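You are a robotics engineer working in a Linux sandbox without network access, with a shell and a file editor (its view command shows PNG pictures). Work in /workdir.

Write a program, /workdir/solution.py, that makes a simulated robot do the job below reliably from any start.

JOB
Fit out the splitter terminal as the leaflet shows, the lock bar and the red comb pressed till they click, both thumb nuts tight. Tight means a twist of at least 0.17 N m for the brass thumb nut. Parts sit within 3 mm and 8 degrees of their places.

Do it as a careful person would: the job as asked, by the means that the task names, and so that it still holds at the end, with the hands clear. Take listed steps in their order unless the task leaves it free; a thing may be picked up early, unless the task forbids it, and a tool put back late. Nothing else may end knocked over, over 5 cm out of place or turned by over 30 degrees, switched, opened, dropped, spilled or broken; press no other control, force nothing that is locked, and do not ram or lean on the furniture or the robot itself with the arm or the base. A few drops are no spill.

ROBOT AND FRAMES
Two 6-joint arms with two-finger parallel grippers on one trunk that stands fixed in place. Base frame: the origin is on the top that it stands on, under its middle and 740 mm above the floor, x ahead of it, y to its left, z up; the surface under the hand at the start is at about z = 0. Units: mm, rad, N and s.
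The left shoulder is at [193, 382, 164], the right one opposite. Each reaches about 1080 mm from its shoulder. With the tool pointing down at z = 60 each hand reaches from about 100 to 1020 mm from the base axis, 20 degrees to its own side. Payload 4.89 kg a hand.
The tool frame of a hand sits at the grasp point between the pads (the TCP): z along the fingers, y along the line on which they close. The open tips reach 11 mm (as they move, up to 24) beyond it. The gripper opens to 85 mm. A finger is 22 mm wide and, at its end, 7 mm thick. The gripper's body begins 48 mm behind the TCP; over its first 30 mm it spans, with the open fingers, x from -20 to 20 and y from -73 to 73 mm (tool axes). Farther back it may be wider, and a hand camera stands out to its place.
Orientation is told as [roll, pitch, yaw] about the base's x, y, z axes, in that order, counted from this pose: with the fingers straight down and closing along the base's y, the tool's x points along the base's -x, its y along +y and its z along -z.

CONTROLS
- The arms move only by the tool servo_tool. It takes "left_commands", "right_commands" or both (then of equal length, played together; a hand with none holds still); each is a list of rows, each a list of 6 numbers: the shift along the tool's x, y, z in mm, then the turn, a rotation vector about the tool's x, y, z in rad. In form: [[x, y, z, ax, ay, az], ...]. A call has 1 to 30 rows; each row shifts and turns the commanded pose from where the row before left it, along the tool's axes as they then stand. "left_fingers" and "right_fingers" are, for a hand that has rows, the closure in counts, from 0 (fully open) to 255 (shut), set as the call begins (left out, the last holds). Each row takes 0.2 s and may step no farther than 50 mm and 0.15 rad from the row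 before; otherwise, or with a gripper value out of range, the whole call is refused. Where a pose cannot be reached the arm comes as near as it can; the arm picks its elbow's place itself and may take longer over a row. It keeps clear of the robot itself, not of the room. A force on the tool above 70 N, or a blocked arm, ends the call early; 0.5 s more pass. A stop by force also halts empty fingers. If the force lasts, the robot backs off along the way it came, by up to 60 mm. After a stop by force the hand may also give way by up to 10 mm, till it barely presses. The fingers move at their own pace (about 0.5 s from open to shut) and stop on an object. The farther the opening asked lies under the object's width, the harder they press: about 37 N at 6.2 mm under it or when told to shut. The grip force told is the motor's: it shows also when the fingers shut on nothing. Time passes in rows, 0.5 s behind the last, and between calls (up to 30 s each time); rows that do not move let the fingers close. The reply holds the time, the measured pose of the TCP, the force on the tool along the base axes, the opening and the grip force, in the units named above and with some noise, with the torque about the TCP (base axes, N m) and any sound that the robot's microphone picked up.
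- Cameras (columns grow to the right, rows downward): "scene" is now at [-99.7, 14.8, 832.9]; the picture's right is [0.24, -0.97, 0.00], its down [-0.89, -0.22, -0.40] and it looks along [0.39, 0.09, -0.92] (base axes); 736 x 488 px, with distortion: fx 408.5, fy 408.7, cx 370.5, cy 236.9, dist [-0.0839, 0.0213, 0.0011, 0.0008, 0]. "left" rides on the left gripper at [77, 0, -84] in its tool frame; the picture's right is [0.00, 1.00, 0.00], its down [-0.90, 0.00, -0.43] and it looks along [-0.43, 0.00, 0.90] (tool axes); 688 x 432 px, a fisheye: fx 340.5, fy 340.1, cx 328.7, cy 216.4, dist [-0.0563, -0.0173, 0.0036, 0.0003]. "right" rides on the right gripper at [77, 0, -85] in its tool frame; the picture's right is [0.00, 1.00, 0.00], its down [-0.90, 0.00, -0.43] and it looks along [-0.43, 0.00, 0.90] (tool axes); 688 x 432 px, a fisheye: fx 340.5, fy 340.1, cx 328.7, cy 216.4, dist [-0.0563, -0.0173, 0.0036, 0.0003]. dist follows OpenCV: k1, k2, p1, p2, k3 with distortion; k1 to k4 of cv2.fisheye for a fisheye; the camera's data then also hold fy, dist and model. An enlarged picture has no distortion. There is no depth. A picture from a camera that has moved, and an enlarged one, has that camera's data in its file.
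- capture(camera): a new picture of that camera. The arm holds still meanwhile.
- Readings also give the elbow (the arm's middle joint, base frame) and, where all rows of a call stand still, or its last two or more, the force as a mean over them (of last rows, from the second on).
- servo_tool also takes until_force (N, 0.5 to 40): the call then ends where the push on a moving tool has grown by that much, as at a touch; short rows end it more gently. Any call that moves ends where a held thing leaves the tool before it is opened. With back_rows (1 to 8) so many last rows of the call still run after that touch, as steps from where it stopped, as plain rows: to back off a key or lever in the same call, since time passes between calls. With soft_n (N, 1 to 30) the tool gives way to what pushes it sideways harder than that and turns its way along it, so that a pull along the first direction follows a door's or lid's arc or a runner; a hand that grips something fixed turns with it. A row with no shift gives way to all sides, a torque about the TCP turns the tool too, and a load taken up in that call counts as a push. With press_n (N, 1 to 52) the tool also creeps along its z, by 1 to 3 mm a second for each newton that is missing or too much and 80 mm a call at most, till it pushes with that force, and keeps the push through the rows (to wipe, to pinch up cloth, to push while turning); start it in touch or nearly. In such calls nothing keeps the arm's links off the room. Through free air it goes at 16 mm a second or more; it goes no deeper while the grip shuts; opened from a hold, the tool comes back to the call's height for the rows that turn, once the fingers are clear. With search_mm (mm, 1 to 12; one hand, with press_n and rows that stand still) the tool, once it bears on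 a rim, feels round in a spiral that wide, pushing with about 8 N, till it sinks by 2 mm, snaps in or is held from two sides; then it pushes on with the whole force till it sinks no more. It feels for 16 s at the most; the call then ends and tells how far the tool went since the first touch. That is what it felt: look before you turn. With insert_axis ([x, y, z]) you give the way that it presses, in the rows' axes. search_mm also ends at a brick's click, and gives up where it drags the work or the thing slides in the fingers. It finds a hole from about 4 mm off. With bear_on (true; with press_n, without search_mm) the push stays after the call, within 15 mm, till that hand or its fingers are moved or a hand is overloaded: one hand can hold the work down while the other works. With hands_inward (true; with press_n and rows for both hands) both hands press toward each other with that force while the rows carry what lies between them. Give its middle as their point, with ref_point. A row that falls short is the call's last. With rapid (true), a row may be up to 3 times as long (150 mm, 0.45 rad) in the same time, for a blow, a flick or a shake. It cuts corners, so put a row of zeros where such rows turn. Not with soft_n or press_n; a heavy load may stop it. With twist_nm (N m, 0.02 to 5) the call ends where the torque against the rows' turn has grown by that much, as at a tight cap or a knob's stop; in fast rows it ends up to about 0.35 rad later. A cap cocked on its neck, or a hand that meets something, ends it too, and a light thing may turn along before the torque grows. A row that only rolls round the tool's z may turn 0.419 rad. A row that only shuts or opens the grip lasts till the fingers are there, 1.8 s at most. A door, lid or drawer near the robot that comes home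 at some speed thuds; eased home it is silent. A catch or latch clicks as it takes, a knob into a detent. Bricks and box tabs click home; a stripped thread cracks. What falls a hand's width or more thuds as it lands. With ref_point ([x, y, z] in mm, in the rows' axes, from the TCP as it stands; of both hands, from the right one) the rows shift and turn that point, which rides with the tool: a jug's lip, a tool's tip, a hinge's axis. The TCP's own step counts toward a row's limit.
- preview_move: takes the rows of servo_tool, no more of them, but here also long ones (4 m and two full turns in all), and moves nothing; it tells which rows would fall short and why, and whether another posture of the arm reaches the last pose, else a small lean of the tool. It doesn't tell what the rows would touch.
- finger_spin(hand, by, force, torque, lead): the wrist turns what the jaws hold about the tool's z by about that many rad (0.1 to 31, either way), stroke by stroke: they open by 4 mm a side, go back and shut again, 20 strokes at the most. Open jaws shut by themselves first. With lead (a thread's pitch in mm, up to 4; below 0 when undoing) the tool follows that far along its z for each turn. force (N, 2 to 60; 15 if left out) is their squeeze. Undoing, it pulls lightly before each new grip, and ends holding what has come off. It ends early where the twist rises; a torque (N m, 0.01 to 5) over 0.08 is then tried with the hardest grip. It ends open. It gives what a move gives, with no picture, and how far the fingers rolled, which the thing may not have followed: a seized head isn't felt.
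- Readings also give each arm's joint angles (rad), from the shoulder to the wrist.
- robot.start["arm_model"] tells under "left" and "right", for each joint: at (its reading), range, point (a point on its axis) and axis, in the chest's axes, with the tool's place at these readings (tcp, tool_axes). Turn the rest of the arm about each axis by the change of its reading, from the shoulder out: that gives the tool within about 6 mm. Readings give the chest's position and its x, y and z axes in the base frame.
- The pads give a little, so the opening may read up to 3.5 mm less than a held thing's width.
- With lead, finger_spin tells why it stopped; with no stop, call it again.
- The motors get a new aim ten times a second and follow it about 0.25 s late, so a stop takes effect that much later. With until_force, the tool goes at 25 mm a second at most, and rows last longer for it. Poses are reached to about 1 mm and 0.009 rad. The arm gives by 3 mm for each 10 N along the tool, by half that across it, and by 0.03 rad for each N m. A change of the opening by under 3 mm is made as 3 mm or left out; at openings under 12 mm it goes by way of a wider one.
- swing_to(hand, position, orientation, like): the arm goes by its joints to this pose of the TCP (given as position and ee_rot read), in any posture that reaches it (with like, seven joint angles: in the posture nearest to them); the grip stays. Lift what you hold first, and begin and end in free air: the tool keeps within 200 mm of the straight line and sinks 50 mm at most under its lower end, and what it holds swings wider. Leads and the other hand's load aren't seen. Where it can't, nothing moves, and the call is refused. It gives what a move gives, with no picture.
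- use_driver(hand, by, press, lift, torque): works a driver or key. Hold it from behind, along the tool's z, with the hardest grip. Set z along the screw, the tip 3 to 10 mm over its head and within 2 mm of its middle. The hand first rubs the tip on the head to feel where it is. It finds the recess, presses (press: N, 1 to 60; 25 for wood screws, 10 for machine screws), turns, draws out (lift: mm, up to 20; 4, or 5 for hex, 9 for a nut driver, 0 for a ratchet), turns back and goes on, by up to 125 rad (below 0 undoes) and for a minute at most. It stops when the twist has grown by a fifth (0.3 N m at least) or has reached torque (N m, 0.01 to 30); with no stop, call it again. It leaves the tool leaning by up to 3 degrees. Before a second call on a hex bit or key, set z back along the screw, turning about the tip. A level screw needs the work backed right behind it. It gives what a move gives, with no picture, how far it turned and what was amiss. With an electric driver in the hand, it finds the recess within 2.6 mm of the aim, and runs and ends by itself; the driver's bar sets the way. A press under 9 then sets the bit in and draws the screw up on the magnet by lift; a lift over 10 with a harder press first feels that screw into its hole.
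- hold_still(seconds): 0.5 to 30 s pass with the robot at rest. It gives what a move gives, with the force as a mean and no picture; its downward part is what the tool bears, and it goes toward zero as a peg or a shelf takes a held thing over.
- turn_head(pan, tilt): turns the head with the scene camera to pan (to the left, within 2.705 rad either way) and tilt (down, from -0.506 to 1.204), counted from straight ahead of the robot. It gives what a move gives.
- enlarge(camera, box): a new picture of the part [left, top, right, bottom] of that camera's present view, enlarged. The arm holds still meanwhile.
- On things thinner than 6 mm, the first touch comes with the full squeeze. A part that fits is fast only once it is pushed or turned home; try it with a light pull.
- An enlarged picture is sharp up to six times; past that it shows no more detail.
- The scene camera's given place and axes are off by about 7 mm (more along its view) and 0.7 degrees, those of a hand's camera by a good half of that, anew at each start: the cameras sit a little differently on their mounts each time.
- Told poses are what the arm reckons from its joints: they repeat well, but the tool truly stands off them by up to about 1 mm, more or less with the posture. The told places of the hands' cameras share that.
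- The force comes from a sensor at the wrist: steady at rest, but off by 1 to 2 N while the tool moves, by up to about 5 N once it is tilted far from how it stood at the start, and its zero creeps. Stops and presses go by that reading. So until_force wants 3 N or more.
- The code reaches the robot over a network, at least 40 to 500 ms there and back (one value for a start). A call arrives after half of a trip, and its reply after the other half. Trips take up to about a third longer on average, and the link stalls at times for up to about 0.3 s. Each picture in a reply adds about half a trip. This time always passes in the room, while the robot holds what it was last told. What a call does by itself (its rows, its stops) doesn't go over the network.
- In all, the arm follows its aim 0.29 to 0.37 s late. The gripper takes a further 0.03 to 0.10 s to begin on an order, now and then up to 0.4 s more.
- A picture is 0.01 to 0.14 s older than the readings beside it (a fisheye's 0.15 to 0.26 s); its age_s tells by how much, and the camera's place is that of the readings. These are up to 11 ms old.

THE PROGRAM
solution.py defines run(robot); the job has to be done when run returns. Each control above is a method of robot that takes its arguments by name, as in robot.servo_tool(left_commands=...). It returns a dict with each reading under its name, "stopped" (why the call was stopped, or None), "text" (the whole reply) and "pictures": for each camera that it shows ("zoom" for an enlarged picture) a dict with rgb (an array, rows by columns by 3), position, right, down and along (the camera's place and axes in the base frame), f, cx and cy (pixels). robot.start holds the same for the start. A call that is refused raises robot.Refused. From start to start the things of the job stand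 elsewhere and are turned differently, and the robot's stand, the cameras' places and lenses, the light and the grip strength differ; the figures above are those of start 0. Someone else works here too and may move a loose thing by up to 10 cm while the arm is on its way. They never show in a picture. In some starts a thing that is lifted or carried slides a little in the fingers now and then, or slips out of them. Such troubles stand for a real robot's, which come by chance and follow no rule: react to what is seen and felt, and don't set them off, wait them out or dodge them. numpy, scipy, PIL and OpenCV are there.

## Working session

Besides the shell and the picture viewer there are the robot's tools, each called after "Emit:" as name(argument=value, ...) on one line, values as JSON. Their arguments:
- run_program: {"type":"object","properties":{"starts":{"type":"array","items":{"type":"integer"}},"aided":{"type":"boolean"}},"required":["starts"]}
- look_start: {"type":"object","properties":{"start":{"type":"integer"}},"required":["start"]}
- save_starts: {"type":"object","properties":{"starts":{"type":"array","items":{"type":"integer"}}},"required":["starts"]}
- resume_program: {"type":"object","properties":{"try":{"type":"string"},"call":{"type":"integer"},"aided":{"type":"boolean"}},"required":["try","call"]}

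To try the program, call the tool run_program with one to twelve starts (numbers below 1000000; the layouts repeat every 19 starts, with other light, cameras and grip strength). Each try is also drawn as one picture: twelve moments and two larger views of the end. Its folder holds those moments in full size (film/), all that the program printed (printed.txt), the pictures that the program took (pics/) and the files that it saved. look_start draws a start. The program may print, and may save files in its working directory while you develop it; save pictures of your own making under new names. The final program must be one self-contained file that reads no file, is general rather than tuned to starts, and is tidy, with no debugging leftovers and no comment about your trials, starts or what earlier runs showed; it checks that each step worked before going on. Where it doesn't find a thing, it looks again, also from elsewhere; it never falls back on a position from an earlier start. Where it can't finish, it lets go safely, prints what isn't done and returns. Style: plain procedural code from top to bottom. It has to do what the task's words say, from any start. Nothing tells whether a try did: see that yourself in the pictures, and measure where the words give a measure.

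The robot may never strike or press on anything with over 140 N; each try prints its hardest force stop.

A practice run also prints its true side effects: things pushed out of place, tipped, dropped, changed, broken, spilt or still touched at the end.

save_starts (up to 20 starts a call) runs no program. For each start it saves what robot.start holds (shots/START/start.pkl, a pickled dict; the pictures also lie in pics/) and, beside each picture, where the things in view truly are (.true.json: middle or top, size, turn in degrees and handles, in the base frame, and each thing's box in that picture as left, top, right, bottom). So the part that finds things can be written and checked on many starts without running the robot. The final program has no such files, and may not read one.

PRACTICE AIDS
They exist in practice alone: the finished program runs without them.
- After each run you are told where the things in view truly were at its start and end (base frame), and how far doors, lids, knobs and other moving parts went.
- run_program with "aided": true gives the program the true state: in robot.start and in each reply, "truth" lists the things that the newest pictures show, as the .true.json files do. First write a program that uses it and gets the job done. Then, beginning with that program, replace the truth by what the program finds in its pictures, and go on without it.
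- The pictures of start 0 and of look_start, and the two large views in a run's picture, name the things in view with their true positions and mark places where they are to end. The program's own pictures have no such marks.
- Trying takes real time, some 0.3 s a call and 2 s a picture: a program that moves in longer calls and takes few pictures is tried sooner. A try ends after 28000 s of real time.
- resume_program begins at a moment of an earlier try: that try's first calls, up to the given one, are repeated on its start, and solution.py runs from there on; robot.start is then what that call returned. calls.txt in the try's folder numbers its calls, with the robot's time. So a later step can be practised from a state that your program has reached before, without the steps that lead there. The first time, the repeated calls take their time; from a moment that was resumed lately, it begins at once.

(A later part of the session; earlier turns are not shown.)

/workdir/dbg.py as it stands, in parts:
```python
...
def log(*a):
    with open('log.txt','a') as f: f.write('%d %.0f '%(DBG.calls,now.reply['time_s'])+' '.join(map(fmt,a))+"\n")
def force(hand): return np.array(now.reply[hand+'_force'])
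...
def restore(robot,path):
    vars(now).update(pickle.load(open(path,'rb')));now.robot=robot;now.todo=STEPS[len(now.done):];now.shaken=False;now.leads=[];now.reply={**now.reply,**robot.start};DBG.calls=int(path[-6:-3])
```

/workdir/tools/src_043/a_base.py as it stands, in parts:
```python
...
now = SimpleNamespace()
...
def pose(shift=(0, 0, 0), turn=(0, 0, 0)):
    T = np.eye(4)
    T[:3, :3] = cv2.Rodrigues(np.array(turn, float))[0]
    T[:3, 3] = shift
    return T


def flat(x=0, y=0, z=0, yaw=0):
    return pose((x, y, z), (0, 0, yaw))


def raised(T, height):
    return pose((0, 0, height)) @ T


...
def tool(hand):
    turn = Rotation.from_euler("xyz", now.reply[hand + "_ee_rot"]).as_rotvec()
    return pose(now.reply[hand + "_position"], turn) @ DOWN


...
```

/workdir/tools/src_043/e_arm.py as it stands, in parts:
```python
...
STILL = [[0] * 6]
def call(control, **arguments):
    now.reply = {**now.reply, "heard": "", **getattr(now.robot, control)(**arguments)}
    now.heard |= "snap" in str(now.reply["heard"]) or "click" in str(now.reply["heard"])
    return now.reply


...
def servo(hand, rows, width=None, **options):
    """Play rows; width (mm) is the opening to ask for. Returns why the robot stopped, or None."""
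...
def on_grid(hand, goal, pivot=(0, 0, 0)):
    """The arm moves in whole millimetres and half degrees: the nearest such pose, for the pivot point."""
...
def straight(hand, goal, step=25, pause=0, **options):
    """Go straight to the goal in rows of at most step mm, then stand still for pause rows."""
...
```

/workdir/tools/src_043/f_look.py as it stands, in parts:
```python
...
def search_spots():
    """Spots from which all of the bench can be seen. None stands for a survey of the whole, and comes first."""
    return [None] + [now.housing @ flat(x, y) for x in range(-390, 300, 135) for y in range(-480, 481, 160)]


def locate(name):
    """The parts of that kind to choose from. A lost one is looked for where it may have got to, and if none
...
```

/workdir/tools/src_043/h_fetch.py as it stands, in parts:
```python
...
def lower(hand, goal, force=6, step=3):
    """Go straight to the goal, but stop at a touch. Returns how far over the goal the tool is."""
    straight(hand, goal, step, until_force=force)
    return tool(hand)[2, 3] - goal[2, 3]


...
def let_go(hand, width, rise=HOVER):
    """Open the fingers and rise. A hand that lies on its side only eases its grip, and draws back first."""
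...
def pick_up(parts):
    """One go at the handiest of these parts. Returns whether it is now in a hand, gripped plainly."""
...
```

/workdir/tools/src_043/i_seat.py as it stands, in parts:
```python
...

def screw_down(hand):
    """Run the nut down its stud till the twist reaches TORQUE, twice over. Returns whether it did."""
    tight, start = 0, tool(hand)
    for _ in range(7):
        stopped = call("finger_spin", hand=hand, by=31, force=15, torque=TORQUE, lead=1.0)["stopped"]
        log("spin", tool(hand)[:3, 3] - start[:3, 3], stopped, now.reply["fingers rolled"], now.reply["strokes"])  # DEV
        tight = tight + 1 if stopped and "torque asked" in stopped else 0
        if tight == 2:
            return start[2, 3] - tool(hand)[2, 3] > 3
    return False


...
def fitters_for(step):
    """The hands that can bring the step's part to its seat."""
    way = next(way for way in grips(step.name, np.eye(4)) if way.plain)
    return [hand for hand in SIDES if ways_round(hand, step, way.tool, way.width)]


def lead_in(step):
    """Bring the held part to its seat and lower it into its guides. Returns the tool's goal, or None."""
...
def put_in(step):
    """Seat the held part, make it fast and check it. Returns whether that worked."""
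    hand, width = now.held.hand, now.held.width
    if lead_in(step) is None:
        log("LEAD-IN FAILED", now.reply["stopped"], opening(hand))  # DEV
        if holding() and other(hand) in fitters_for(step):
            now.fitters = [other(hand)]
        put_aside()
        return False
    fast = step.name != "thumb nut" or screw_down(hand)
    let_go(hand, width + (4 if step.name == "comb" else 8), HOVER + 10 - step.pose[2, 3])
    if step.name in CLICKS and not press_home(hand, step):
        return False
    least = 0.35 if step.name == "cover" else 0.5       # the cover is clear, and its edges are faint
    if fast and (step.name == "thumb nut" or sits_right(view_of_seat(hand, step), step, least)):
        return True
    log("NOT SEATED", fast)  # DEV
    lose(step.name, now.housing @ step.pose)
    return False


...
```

```bash
cd /workdir; python - <<'EOF'
p='src/i_seat.py';s=open(p).read()
s=s.replace('''def screw_down(hand):''','''def rub_down(hand):
    """The studs thicken just over the cassette: rub the cover lightly to and fro, so that it slips past that step."""
    strokes = [1] * 3 + [-1] * 6 + [1] * 3
    for _ in range(3):
        servo(hand, [[k * x, k * y, 0, 0, 0, 0] for x, y in ((1, 0), (0, 1)) for k in strokes] + STILL, press_n=4)


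def screw_down(hand):''')
s=s.replace('''    fast = step.name != "thumb nut" or screw_down(hand)
''','''    if step.name == "cover":
        rub_down(hand)
    fast = step.name != "thumb nut" or screw_down(hand)
''')
open(p,'w').write(s)
EOF
ls runs/043_start72/cp* runs/043_start91/cp* runs/043_start69/cp*
cat > exp.py <<'EOF'
def run(robot):
    restore(robot,CP)
    step=now.todo[0];now.heard, now.slack, now.failed = False, 0, []
    now.unsearched, now.fitters = search_spots(), fitters_for(step)
    while not pick_up(locate(step.name)): pass
    hand=now.held.hand;goal=lead_in(step);base=on_grid(hand,goal)
    def true():
        r=call('capture',camera=hand);t=r['truth'];t=t['things'] if isinstance(t,dict) else t
        return [(x['centre'][2],x['tilt']) for x in t if 'cover' in x['name']]
    def z(): return (tool(hand)-goal)[2,3]
    for dx,dy,a in [(-1,0,0),(1,0,0),(0,1,0),(0,-1,0),(1,1,0),(-1,1,0),(1,-1,0),(-1,-1,0),(0,0,.018),(0,0,-.018),(-1,1,.009),(1,-1,-.009),(2,0,0),(0,2,0),(0,-2,0),(-2,0,0),(1,1,.018),(-1,-1,-.018)]:
        straight(hand,raised(tool(hand),5),pause=1)
        straight(hand,on_grid(hand,pose((dx,dy,5))@base@flat(yaw=a)),pause=2)
        lower(hand,raised(tool(hand),-9),10,2);w=z()
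        rub_down(hand);w1=z();f=force(hand)
        servo(hand,STILL*2,20);t=true()
        straight(hand,on_grid(hand,raised(base,t[0][0]-40 if t else 0)),pause=2);servo(hand,STILL*2,5)
        log(dx,dy,a,w,w1,f,t)
    let_go(hand,20)
EOF
```

```text
runs/043_start69/cp038.pk
runs/043_start69/cp055.pk
runs/043_start69/cp072.pk
runs/043_start69/cp090.pk
runs/043_start69/cp120.pk
runs/043_start69/cp137.pk
runs/043_start69/cp172.pk
runs/043_start69/cp196.pk
runs/043_start69/cp226.pk
runs/043_start69/cp255.pk
runs/043_start69/cp272.pk
runs/043_start69/cp290.pk
runs/043_start69/cp332.pk
runs/043_start69/cp349.pk
runs/043_start69/cp379.pk
runs/043_start69/cp408.pk
runs/043_start69/cp434.pk
runs/043_start69/cp451.pk
runs/043_start69/cp471.pk
runs/043_start69/cp491.pk
runs/043_start72/cp038.pk
runs/043_start72/cp055.pk
runs/043_start72/cp074.pk
runs/043_start72/cp091.pk
runs/043_start72/cp109.pk
runs/043_start72/cp127.pk
runs/043_start72/cp144.pk
runs/043_start72/cp174.pk
runs/043_start72/cp192.pk
runs/043_start72/cp214.pk
runs/043_start72/cp232.pk
runs/043_start72/cp249.pk
runs/043_start72/cp266.pk
runs/043_start72/cp284.pk
runs/043_start72/cp301.pk
runs/043_start72/cp330.pk
runs/043_start72/cp382.pk
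runs/043_start72/cp399.pk
runs/043_start72/cp419.pk
runs/043_start72/cp444.pk
runs/043_start91/cp038.pk
runs/043_start91/cp139.pk
runs/043_start91/cp158.pk
runs/043_start91/cp175.pk
runs/043_start91/cp223.pk
runs/043_start91/cp240.pk
runs/043_start91/cp257.pk
runs/043_start91/cp283.pk
runs/043_start91/cp301.pk
runs/043_start91/cp320.pk
runs/043_start91/cp338.pk
runs/043_start91/cp355.pk
runs/043_start91/cp372.pk
runs/043_start91/cp477.pk
runs/043_start91/cp494.pk
runs/043_start91/cp532.pk
runs/043_start91/cp581.pk
runs/043_start91/cp598.pk
runs/043_start91/cp618.pk
runs/043_start91/cp639.pk
```

```bash
cd /workdir; sed -i "s#restore(robot,CP)#restore(robot,'/workdir/runs/043_start72/cp382.pk')#" exp.py; ./mk
```

```text
(no output)
```

Emit:
resume_program(try="043_start72", call=382, aided=true)

```text
start 72: the program ran to its end; ended at 1299 s after 196 calls; force stops 1, the hardest at 87 N; side effects: none; picture: runs/051_start72/film.png
truly, at the start (base frame, mm): black splitter block middle [150.0, 162.0, 7.0], turned 117.0 degrees; green duplex adapter middle [254.0, 270.0, 5.0], turned 89.0 degrees; green duplex adapter middle [154.0, 56.0, 5.0], turned -151.0 degrees; green duplex adapter middle [488.0, 305.0, 5.0], turned 162.0 degrees; green duplex adapter middle [278.0, 168.0, 5.0], turned -73.0 degrees; blue duplex adapter middle [354.0, 136.0, 5.0], turned -4.0 degrees; blue duplex adapter middle [370.0, 190.0, 5.0], turned 119.0 degrees; routing drum middle [484.0, 197.0, 10.0], turned -170.0 degrees; cable grommet middle [296.0, 357.0, 8.0], turned -41.0 degrees; tray spacer middle [139.0, -93.0, 9.0], turned 48.0 degrees; routing drum middle [389.0, 368.0, 10.0], turned -127.0 degrees; cable grommet middle [404.0, 115.0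, 8.0], turned 2.0 degrees; tray spacer middle [417.0, -490.0, 9.0], turned -75.0 degrees; cream splice cassette middle [229.0, -360.0, 6.0], turned 75.0 degrees; clear cassette cover middle [356.0, -344.0, 8.0], turned -88.0 degrees; orange lock bar middle [454.0, -35.0, 5.0], turned -90.0 degrees
truly, at the end (base frame, mm): black splitter block middle [335.0, -70.0, 11.0], turned 90.0 degrees; green duplex adapter middle [252.0, -91.0, 19.0], turned -90.0 degrees; green duplex adapter middle [252.0, -7.0, 19.0], turned 90.0 degrees; green duplex adapter middle [252.0, -49.0, 19.0], turned -90.0 degrees; green duplex adapter middle [252.0, 35.0, 19.0], turned -90.0 degrees; blue duplex adapter middle [252.0, -133.0, 19.0], turned 90.0 degrees; blue duplex adapter middle [252.0, -175.0, 19.0], turned -89.0 degrees; routing drum middle [335.0, -175.0, 14.0], turned 167.0 degrees; cable grommet middle [399.0, -115.0, 22.0], turned 90.0 degrees; routing drum middle [335.0, 34.0, 14.0], turned -127.0 degrees; cable grommet middle [399.0, -25.0, 22.0], turned 90.0 degrees; cream splice cassette middle [335.0, -69.0, 27.0], turned 90.0 degrees; clear cassette cover middle [335.0, -70.0, 40.0], turned -90.0 degrees; orange lock bar middle [252.0, -70.0, 29.0], turned -90.0 degrees; brass thumb nut middle [158.0, -142.0, 9.0], turned -36.0 degrees; brass thumb nut middle [449.0, -419.0, 9.0], turned -50.0 degrees
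```

```bash
cd /workdir; tail -20 runs/051_start72/log.txt | cut -c1-220
```

```text
394 807 seat [-0.24 -0.15 0.27 -0.38 0.4 -0.18]
396 813 insert cover miss [0.39 0.3 1.93] short -0.06 [0.7 0.5 1.3] stopped in row 14 (right hand)
406 839 -1 0 0 -0.26 -0.46 [0.4 1.7 4.9] [(40.0, 0)]
416 866 1 0 0 0.44 -0.66 [-2.1 4.4 1.3] [(40.0, 0)]
426 893 0 1 0 1.14 -0.16 [-2.4 -3.2 2.5] [(40.0, 0)]
436 920 0 -1 0 0.64 0.54 [-3.9 6.8 3. ] [(41.0, 2)]
446 947 1 1 0 0.54 -0.36 [-4. -7. 3.8] [(40.0, 0)]
456 974 -1 1 0 -0.36 -1.36 [-0.6 -0.3 5.2] [(40.0, 0)]
466 1000 1 -1 0 1.04 -0.16 [-3.2 -0.1 4.6] [(40.0, 0)]
476 1027 -1 -1 0 -0.36 -1.46 [-0.9 1.8 3.4] [(40.0, 0)]
486 1054 0 0 0.02 -0.96 -1.86 [-1.2 -0.2 1.5] [(40.0, 0)]
496 1081 0 0 -0.02 0.34 0.14 [2. 0. 1.2] [(40.0, 0)]
506 1108 -1 1 0.01 0.74 -0.06 [0.6 -3.5 1.8] [(40.0, 0)]
516 1135 1 -1 -0.01 0.54 -0.26 [-3.4 4.5 4. ] [(40.0, 0)]
526 1162 2 0 0 0.04 -0.86 [-8.3 -2.9 3.4] [(40.0, 0)]
536 1189 0 2 0 0.44 -0.36 [-7.9 -4. 3.3] [(40.0, 0)]
546 1216 0 -2 0 0.54 -0.96 [0.3 0.5 5.1] [(40.0, 0)]
556 1242 -2 0 0 0.84 -0.46 [2. -2.3 5.2] [(40.0, 0)]
566 1270 1 1 0.02 -1.36 -1.86 [-2.5 -1.9 5. ] [(40.0, 0)]
576 1296 -1 -1 -0.02 0.04 -1.56 [-0.6 2.4 3.8] [(40.0, 0)]
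```

```bash
cd /workdir; python - <<'EOF'
p='src/i_seat.py';s=open(p).read()
s=s.replace('''    strokes = [1] * 3 + [-1] * 6 + [1] * 3
    for _ in range(3):
        servo(hand, [[k * x, k * y, 0, 0, 0, 0] for x, y in ((1, 0), (0, 1)) for k in strokes] + STILL, press_n=4)
''','''    strokes, square, aslant = [1] * 3 + [-1] * 6 + [1] * 3, ((1, 0), (0, 1)), ((1, 1), (1, -1))
    for cross in (square, aslant, square, aslant):
        servo(hand, [[k * x, k * y, 0, 0, 0, 0] for x, y in cross for k in strokes] + STILL, press_n=4)
''')
open(p,'w').write(s)
p='exp.py';s=open(p).read()
s=s.replace("(-1,-1,-.018)]:","(-1,-1,-.018)]*2+[(0,-1,0)]*4:")
open(p,'w').write(s)
EOF
./mk
```

```text
(no output)
```

Emit:
resume_program(try="043_start72", call=382, aided=true)

```text
start 72: the program ran to its end; ended at 2123 s after 456 calls; force stops 0; side effects: none; picture: runs/052_start72/film.png
truly, at the start (base frame, mm): black splitter block middle [150.0, 162.0, 7.0], turned 117.0 degrees; green duplex adapter middle [254.0, 270.0, 5.0], turned 89.0 degrees; green duplex adapter middle [154.0, 56.0, 5.0], turned -151.0 degrees; green duplex adapter middle [488.0, 305.0, 5.0], turned 162.0 degrees; green duplex adapter middle [278.0, 168.0, 5.0], turned -73.0 degrees; blue duplex adapter middle [354.0, 136.0, 5.0], turned -4.0 degrees; blue duplex adapter middle [370.0, 190.0, 5.0], turned 119.0 degrees; routing drum middle [484.0, 197.0, 10.0], turned -170.0 degrees; cable grommet middle [296.0, 357.0, 8.0], turned -41.0 degrees; tray spacer middle [139.0, -93.0, 9.0], turned 48.0 degrees; routing drum middle [389.0, 368.0, 10.0], turned -127.0 degrees; cable grommet middle [404.0, 115.0, 8.0], turned 2.0 degrees; tray spacer middle [417.0, -490.0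, 9.0], turned -75.0 degrees; cream splice cassette middle [229.0, -360.0, 6.0], turned 75.0 degrees; clear cassette cover middle [356.0, -344.0, 8.0], turned -88.0 degrees; orange lock bar middle [454.0, -35.0, 5.0], turned -90.0 degrees
truly, at the end (base frame, mm): black splitter block middle [335.0, -70.0, 11.0], turned 90.0 degrees; green duplex adapter middle [252.0, -91.0, 19.0], turned -90.0 degrees; green duplex adapter middle [252.0, -7.0, 19.0], turned 90.0 degrees; green duplex adapter middle [252.0, -49.0, 19.0], turned -90.0 degrees; green duplex adapter middle [252.0, 35.0, 19.0], turned -90.0 degrees; blue duplex adapter middle [252.0, -133.0, 19.0], turned 90.0 degrees; blue duplex adapter middle [252.0, -175.0, 19.0], turned -89.0 degrees; routing drum middle [335.0, -175.0, 14.0], turned 167.0 degrees; cable grommet middle [399.0, -115.0, 22.0], turned 90.0 degrees; routing drum middle [335.0, 34.0, 14.0], turned -127.0 degrees; cable grommet middle [399.0, -25.0, 22.0], turned 90.0 degrees; cream splice cassette middle [335.0, -70.0, 27.0], turned 90.0 degrees; clear cassette cover middle [336.0, -70.0, 40.0], turned -90.0 degrees; orange lock bar middle [252.0, -70.0, 29.0], turned -90.0 degrees; brass thumb nut middle [158.0, -142.0, 9.0], turned -36.0 degrees; brass thumb nut middle [449.0, -419.0, 9.0], turned -50.0 degrees
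```

```bash
cd /workdir; tail -41 runs/052_start72/log.txt | cut -c1-120
```

```text
396 813 insert cover miss [0.25 -0.17 -3.7 ] short 0.39 [0.7 0.1 1.9] stopped in row 14 (right hand)
407 845 -1 0 0 0.09 -0.61 [1.3 0.1 3.1] [(40.0, 0)]
418 878 1 0 0 1.19 0.09 [-5. 0.5 7.1] [(40.0, 0)]
429 911 0 1 0 0.19 -1.11 [-5.3 -5.3 6.2] [(40.0, 0)]
440 943 0 -1 0 1.49 0.29 [-3.6 4.3 4.1] [(40.0, 0)]
451 976 1 1 0 0.29 -0.91 [-5.3 -4.8 5.3] [(40.0, 0)]
462 1009 -1 1 0 -0.21 -1.21 [-4.4 -2.1 4.3] [(40.0, 0)]
473 1041 1 -1 0 0.39 -0.61 [-5.4 0.6 4. ] [(40.0, 0)]
484 1074 -1 -1 0 0.09 -0.91 [-3.4 4.2 3.2] [(40.0, 0)]
495 1107 0 0 0.02 -0.81 -1.01 [-3.9 0.7 3.6] [(41.0, 1)]
506 1139 0 0 -0.02 -0.11 -0.91 [-1.2 0. 1.7] [(40.0, 0)]
517 1171 -1 1 0.01 1.69 0.29 [0.6 -0.9 5.2] [(40.0, 0)]
528 1204 1 -1 -0.01 1.39 0.29 [-2.8 2.1 5.3] [(40.0, 0)]
539 1236 2 0 0 -0.11 -1.11 [-6.6 -1.3 2. ] [(40.0, 0)]
550 1269 0 2 0 1.19 -0.11 [-4.2 -4.1 3.6] [(40.0, 0)]
561 1301 0 -2 0 0.79 -1.01 [0.3 1.4 2.4] [(40.0, 0)]
572 1334 -2 0 0 1.09 0.79 [2.4 3. 3.4] [(40.0, 0)]
583 1367 1 1 0.02 0.49 -0.61 [-0.8 3.3 2. ] [(40.0, 0)]
594 1400 -1 -1 -0.02 -0.21 -1.41 [-0.2 7.9 1.9] [(40.0, 0)]
605 1434 -1 0 0 -0.01 -1.41 [-0.2 -4.3 4.2] [(40.0, 0)]
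616 1466 1 0 0 0.79 -0.31 [-2.4 4.1 4.4] [(40.0, 0)]
627 1499 0 1 0 -0.01 -0.81 [1.1 -0.7 1.6] [(40.0, 0)]
638 1531 0 -1 0 -1.11 -1.31 [0.6 1.3 3.2] [(40.0, 0)]
649 1564 1 1 0 1.89 0.49 [-0.6 -2.5 3. ] [(40.0, 0)]
660 1596 -1 1 0 1.69 0.09 [-0.2 -3. 3.4] [(40.0, 0)]
671 1629 1 -1 0 -0.21 -2.01 [-3.4 4.8 3.4] [(40.0, 0)]
682 1662 -1 -1 0 -1.31 -2.71 [-1.1 -5.2 4.1] [(40.0, 0)]
693 1695 0 0 0.02 0.09 -1.11 [-2. -5.1 4.7] [(40.0, 0)]
704 1727 0 0 -0.02 -0.21 -1.01 [-2.3 -1. 4.1] [(40.0, 0)]
715 1760 -1 1 0.01 -0.11 -1.71 [-1. -3.9 5.5] [(40.0, 0)]
726 1793 1 -1 -0.01 -0.01 -0.91 [-3.3 6.7 3.8] [(40.0, 0)]
737 1826 2 0 0 -0.71 -2.01 [1. -0.2 1. ] [(40.0, 0)]
748 1858 0 2 0 0.09 -1.01 [-0.5 -6.7 3.7] [(40.0, 0)]
759 1890 0 -2 0 3.09 0.49 [0.3 1.5 2.9] [(40.0, 0)]
770 1923 -2 0 0 1.29 0.19 [4.3 2.6 5.6] [(40.0, 0)]
781 1957 1 1 0.02 -0.51 -2.11 [-0.6 -4.7 1.4] [(40.0, 0)]
792 1990 -1 -1 -0.02 0.49 -0.91 [-1.6 1.9 6. ] [(40.0, 0)]
803 2022 0 -1 0 -2.21 -2.61 [-1.3 0.6 6.1] [(40.0, 0)]
814 2054 0 -1 0 0.09 -1.21 [-2.8 3.1 7.4] [(40.0, 0)]
825 2087 0 -1 0 -0.91 -2.41 [-2.4 -1.2 3.8] [(40.0, 0)]
836 2120 0 -1 0 -0.11 -1.01 [-2. 2.5 4.2] [(40.0, 0)]
```

```bash
cd /workdir; : > exp.py; ./mkfinal; cp solution.py tools/final_053.py; rm -rf tools/src_053; cp -r src tools/src_053; md5sum solution.py; diff tools/final_044.py solution.py
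```

```text
unused ['run']
2000 lines; over 120: 0 max 120
70f0e2b6011aa6d1215ba856dc01cf49  solution.py
1827a1828,1834
> def rub_down(hand):
>     """The studs thicken just over the cassette: rub the cover lightly to and fro, so that it slips past that step."""
>     strokes, square, aslant = [1] * 3 + [-1] * 6 + [1] * 3, ((1, 0), (0, 1)), ((1, 1), (1, -1))
>     for cross in (square, aslant, square, aslant):
>         servo(hand, [[k * x, k * y, 0, 0, 0, 0] for x, y in cross for k in strokes] + STILL, press_n=4)
> 
> 
1888a1896,1897
>     if step.name == "cover":
>         rub_down(hand)
```

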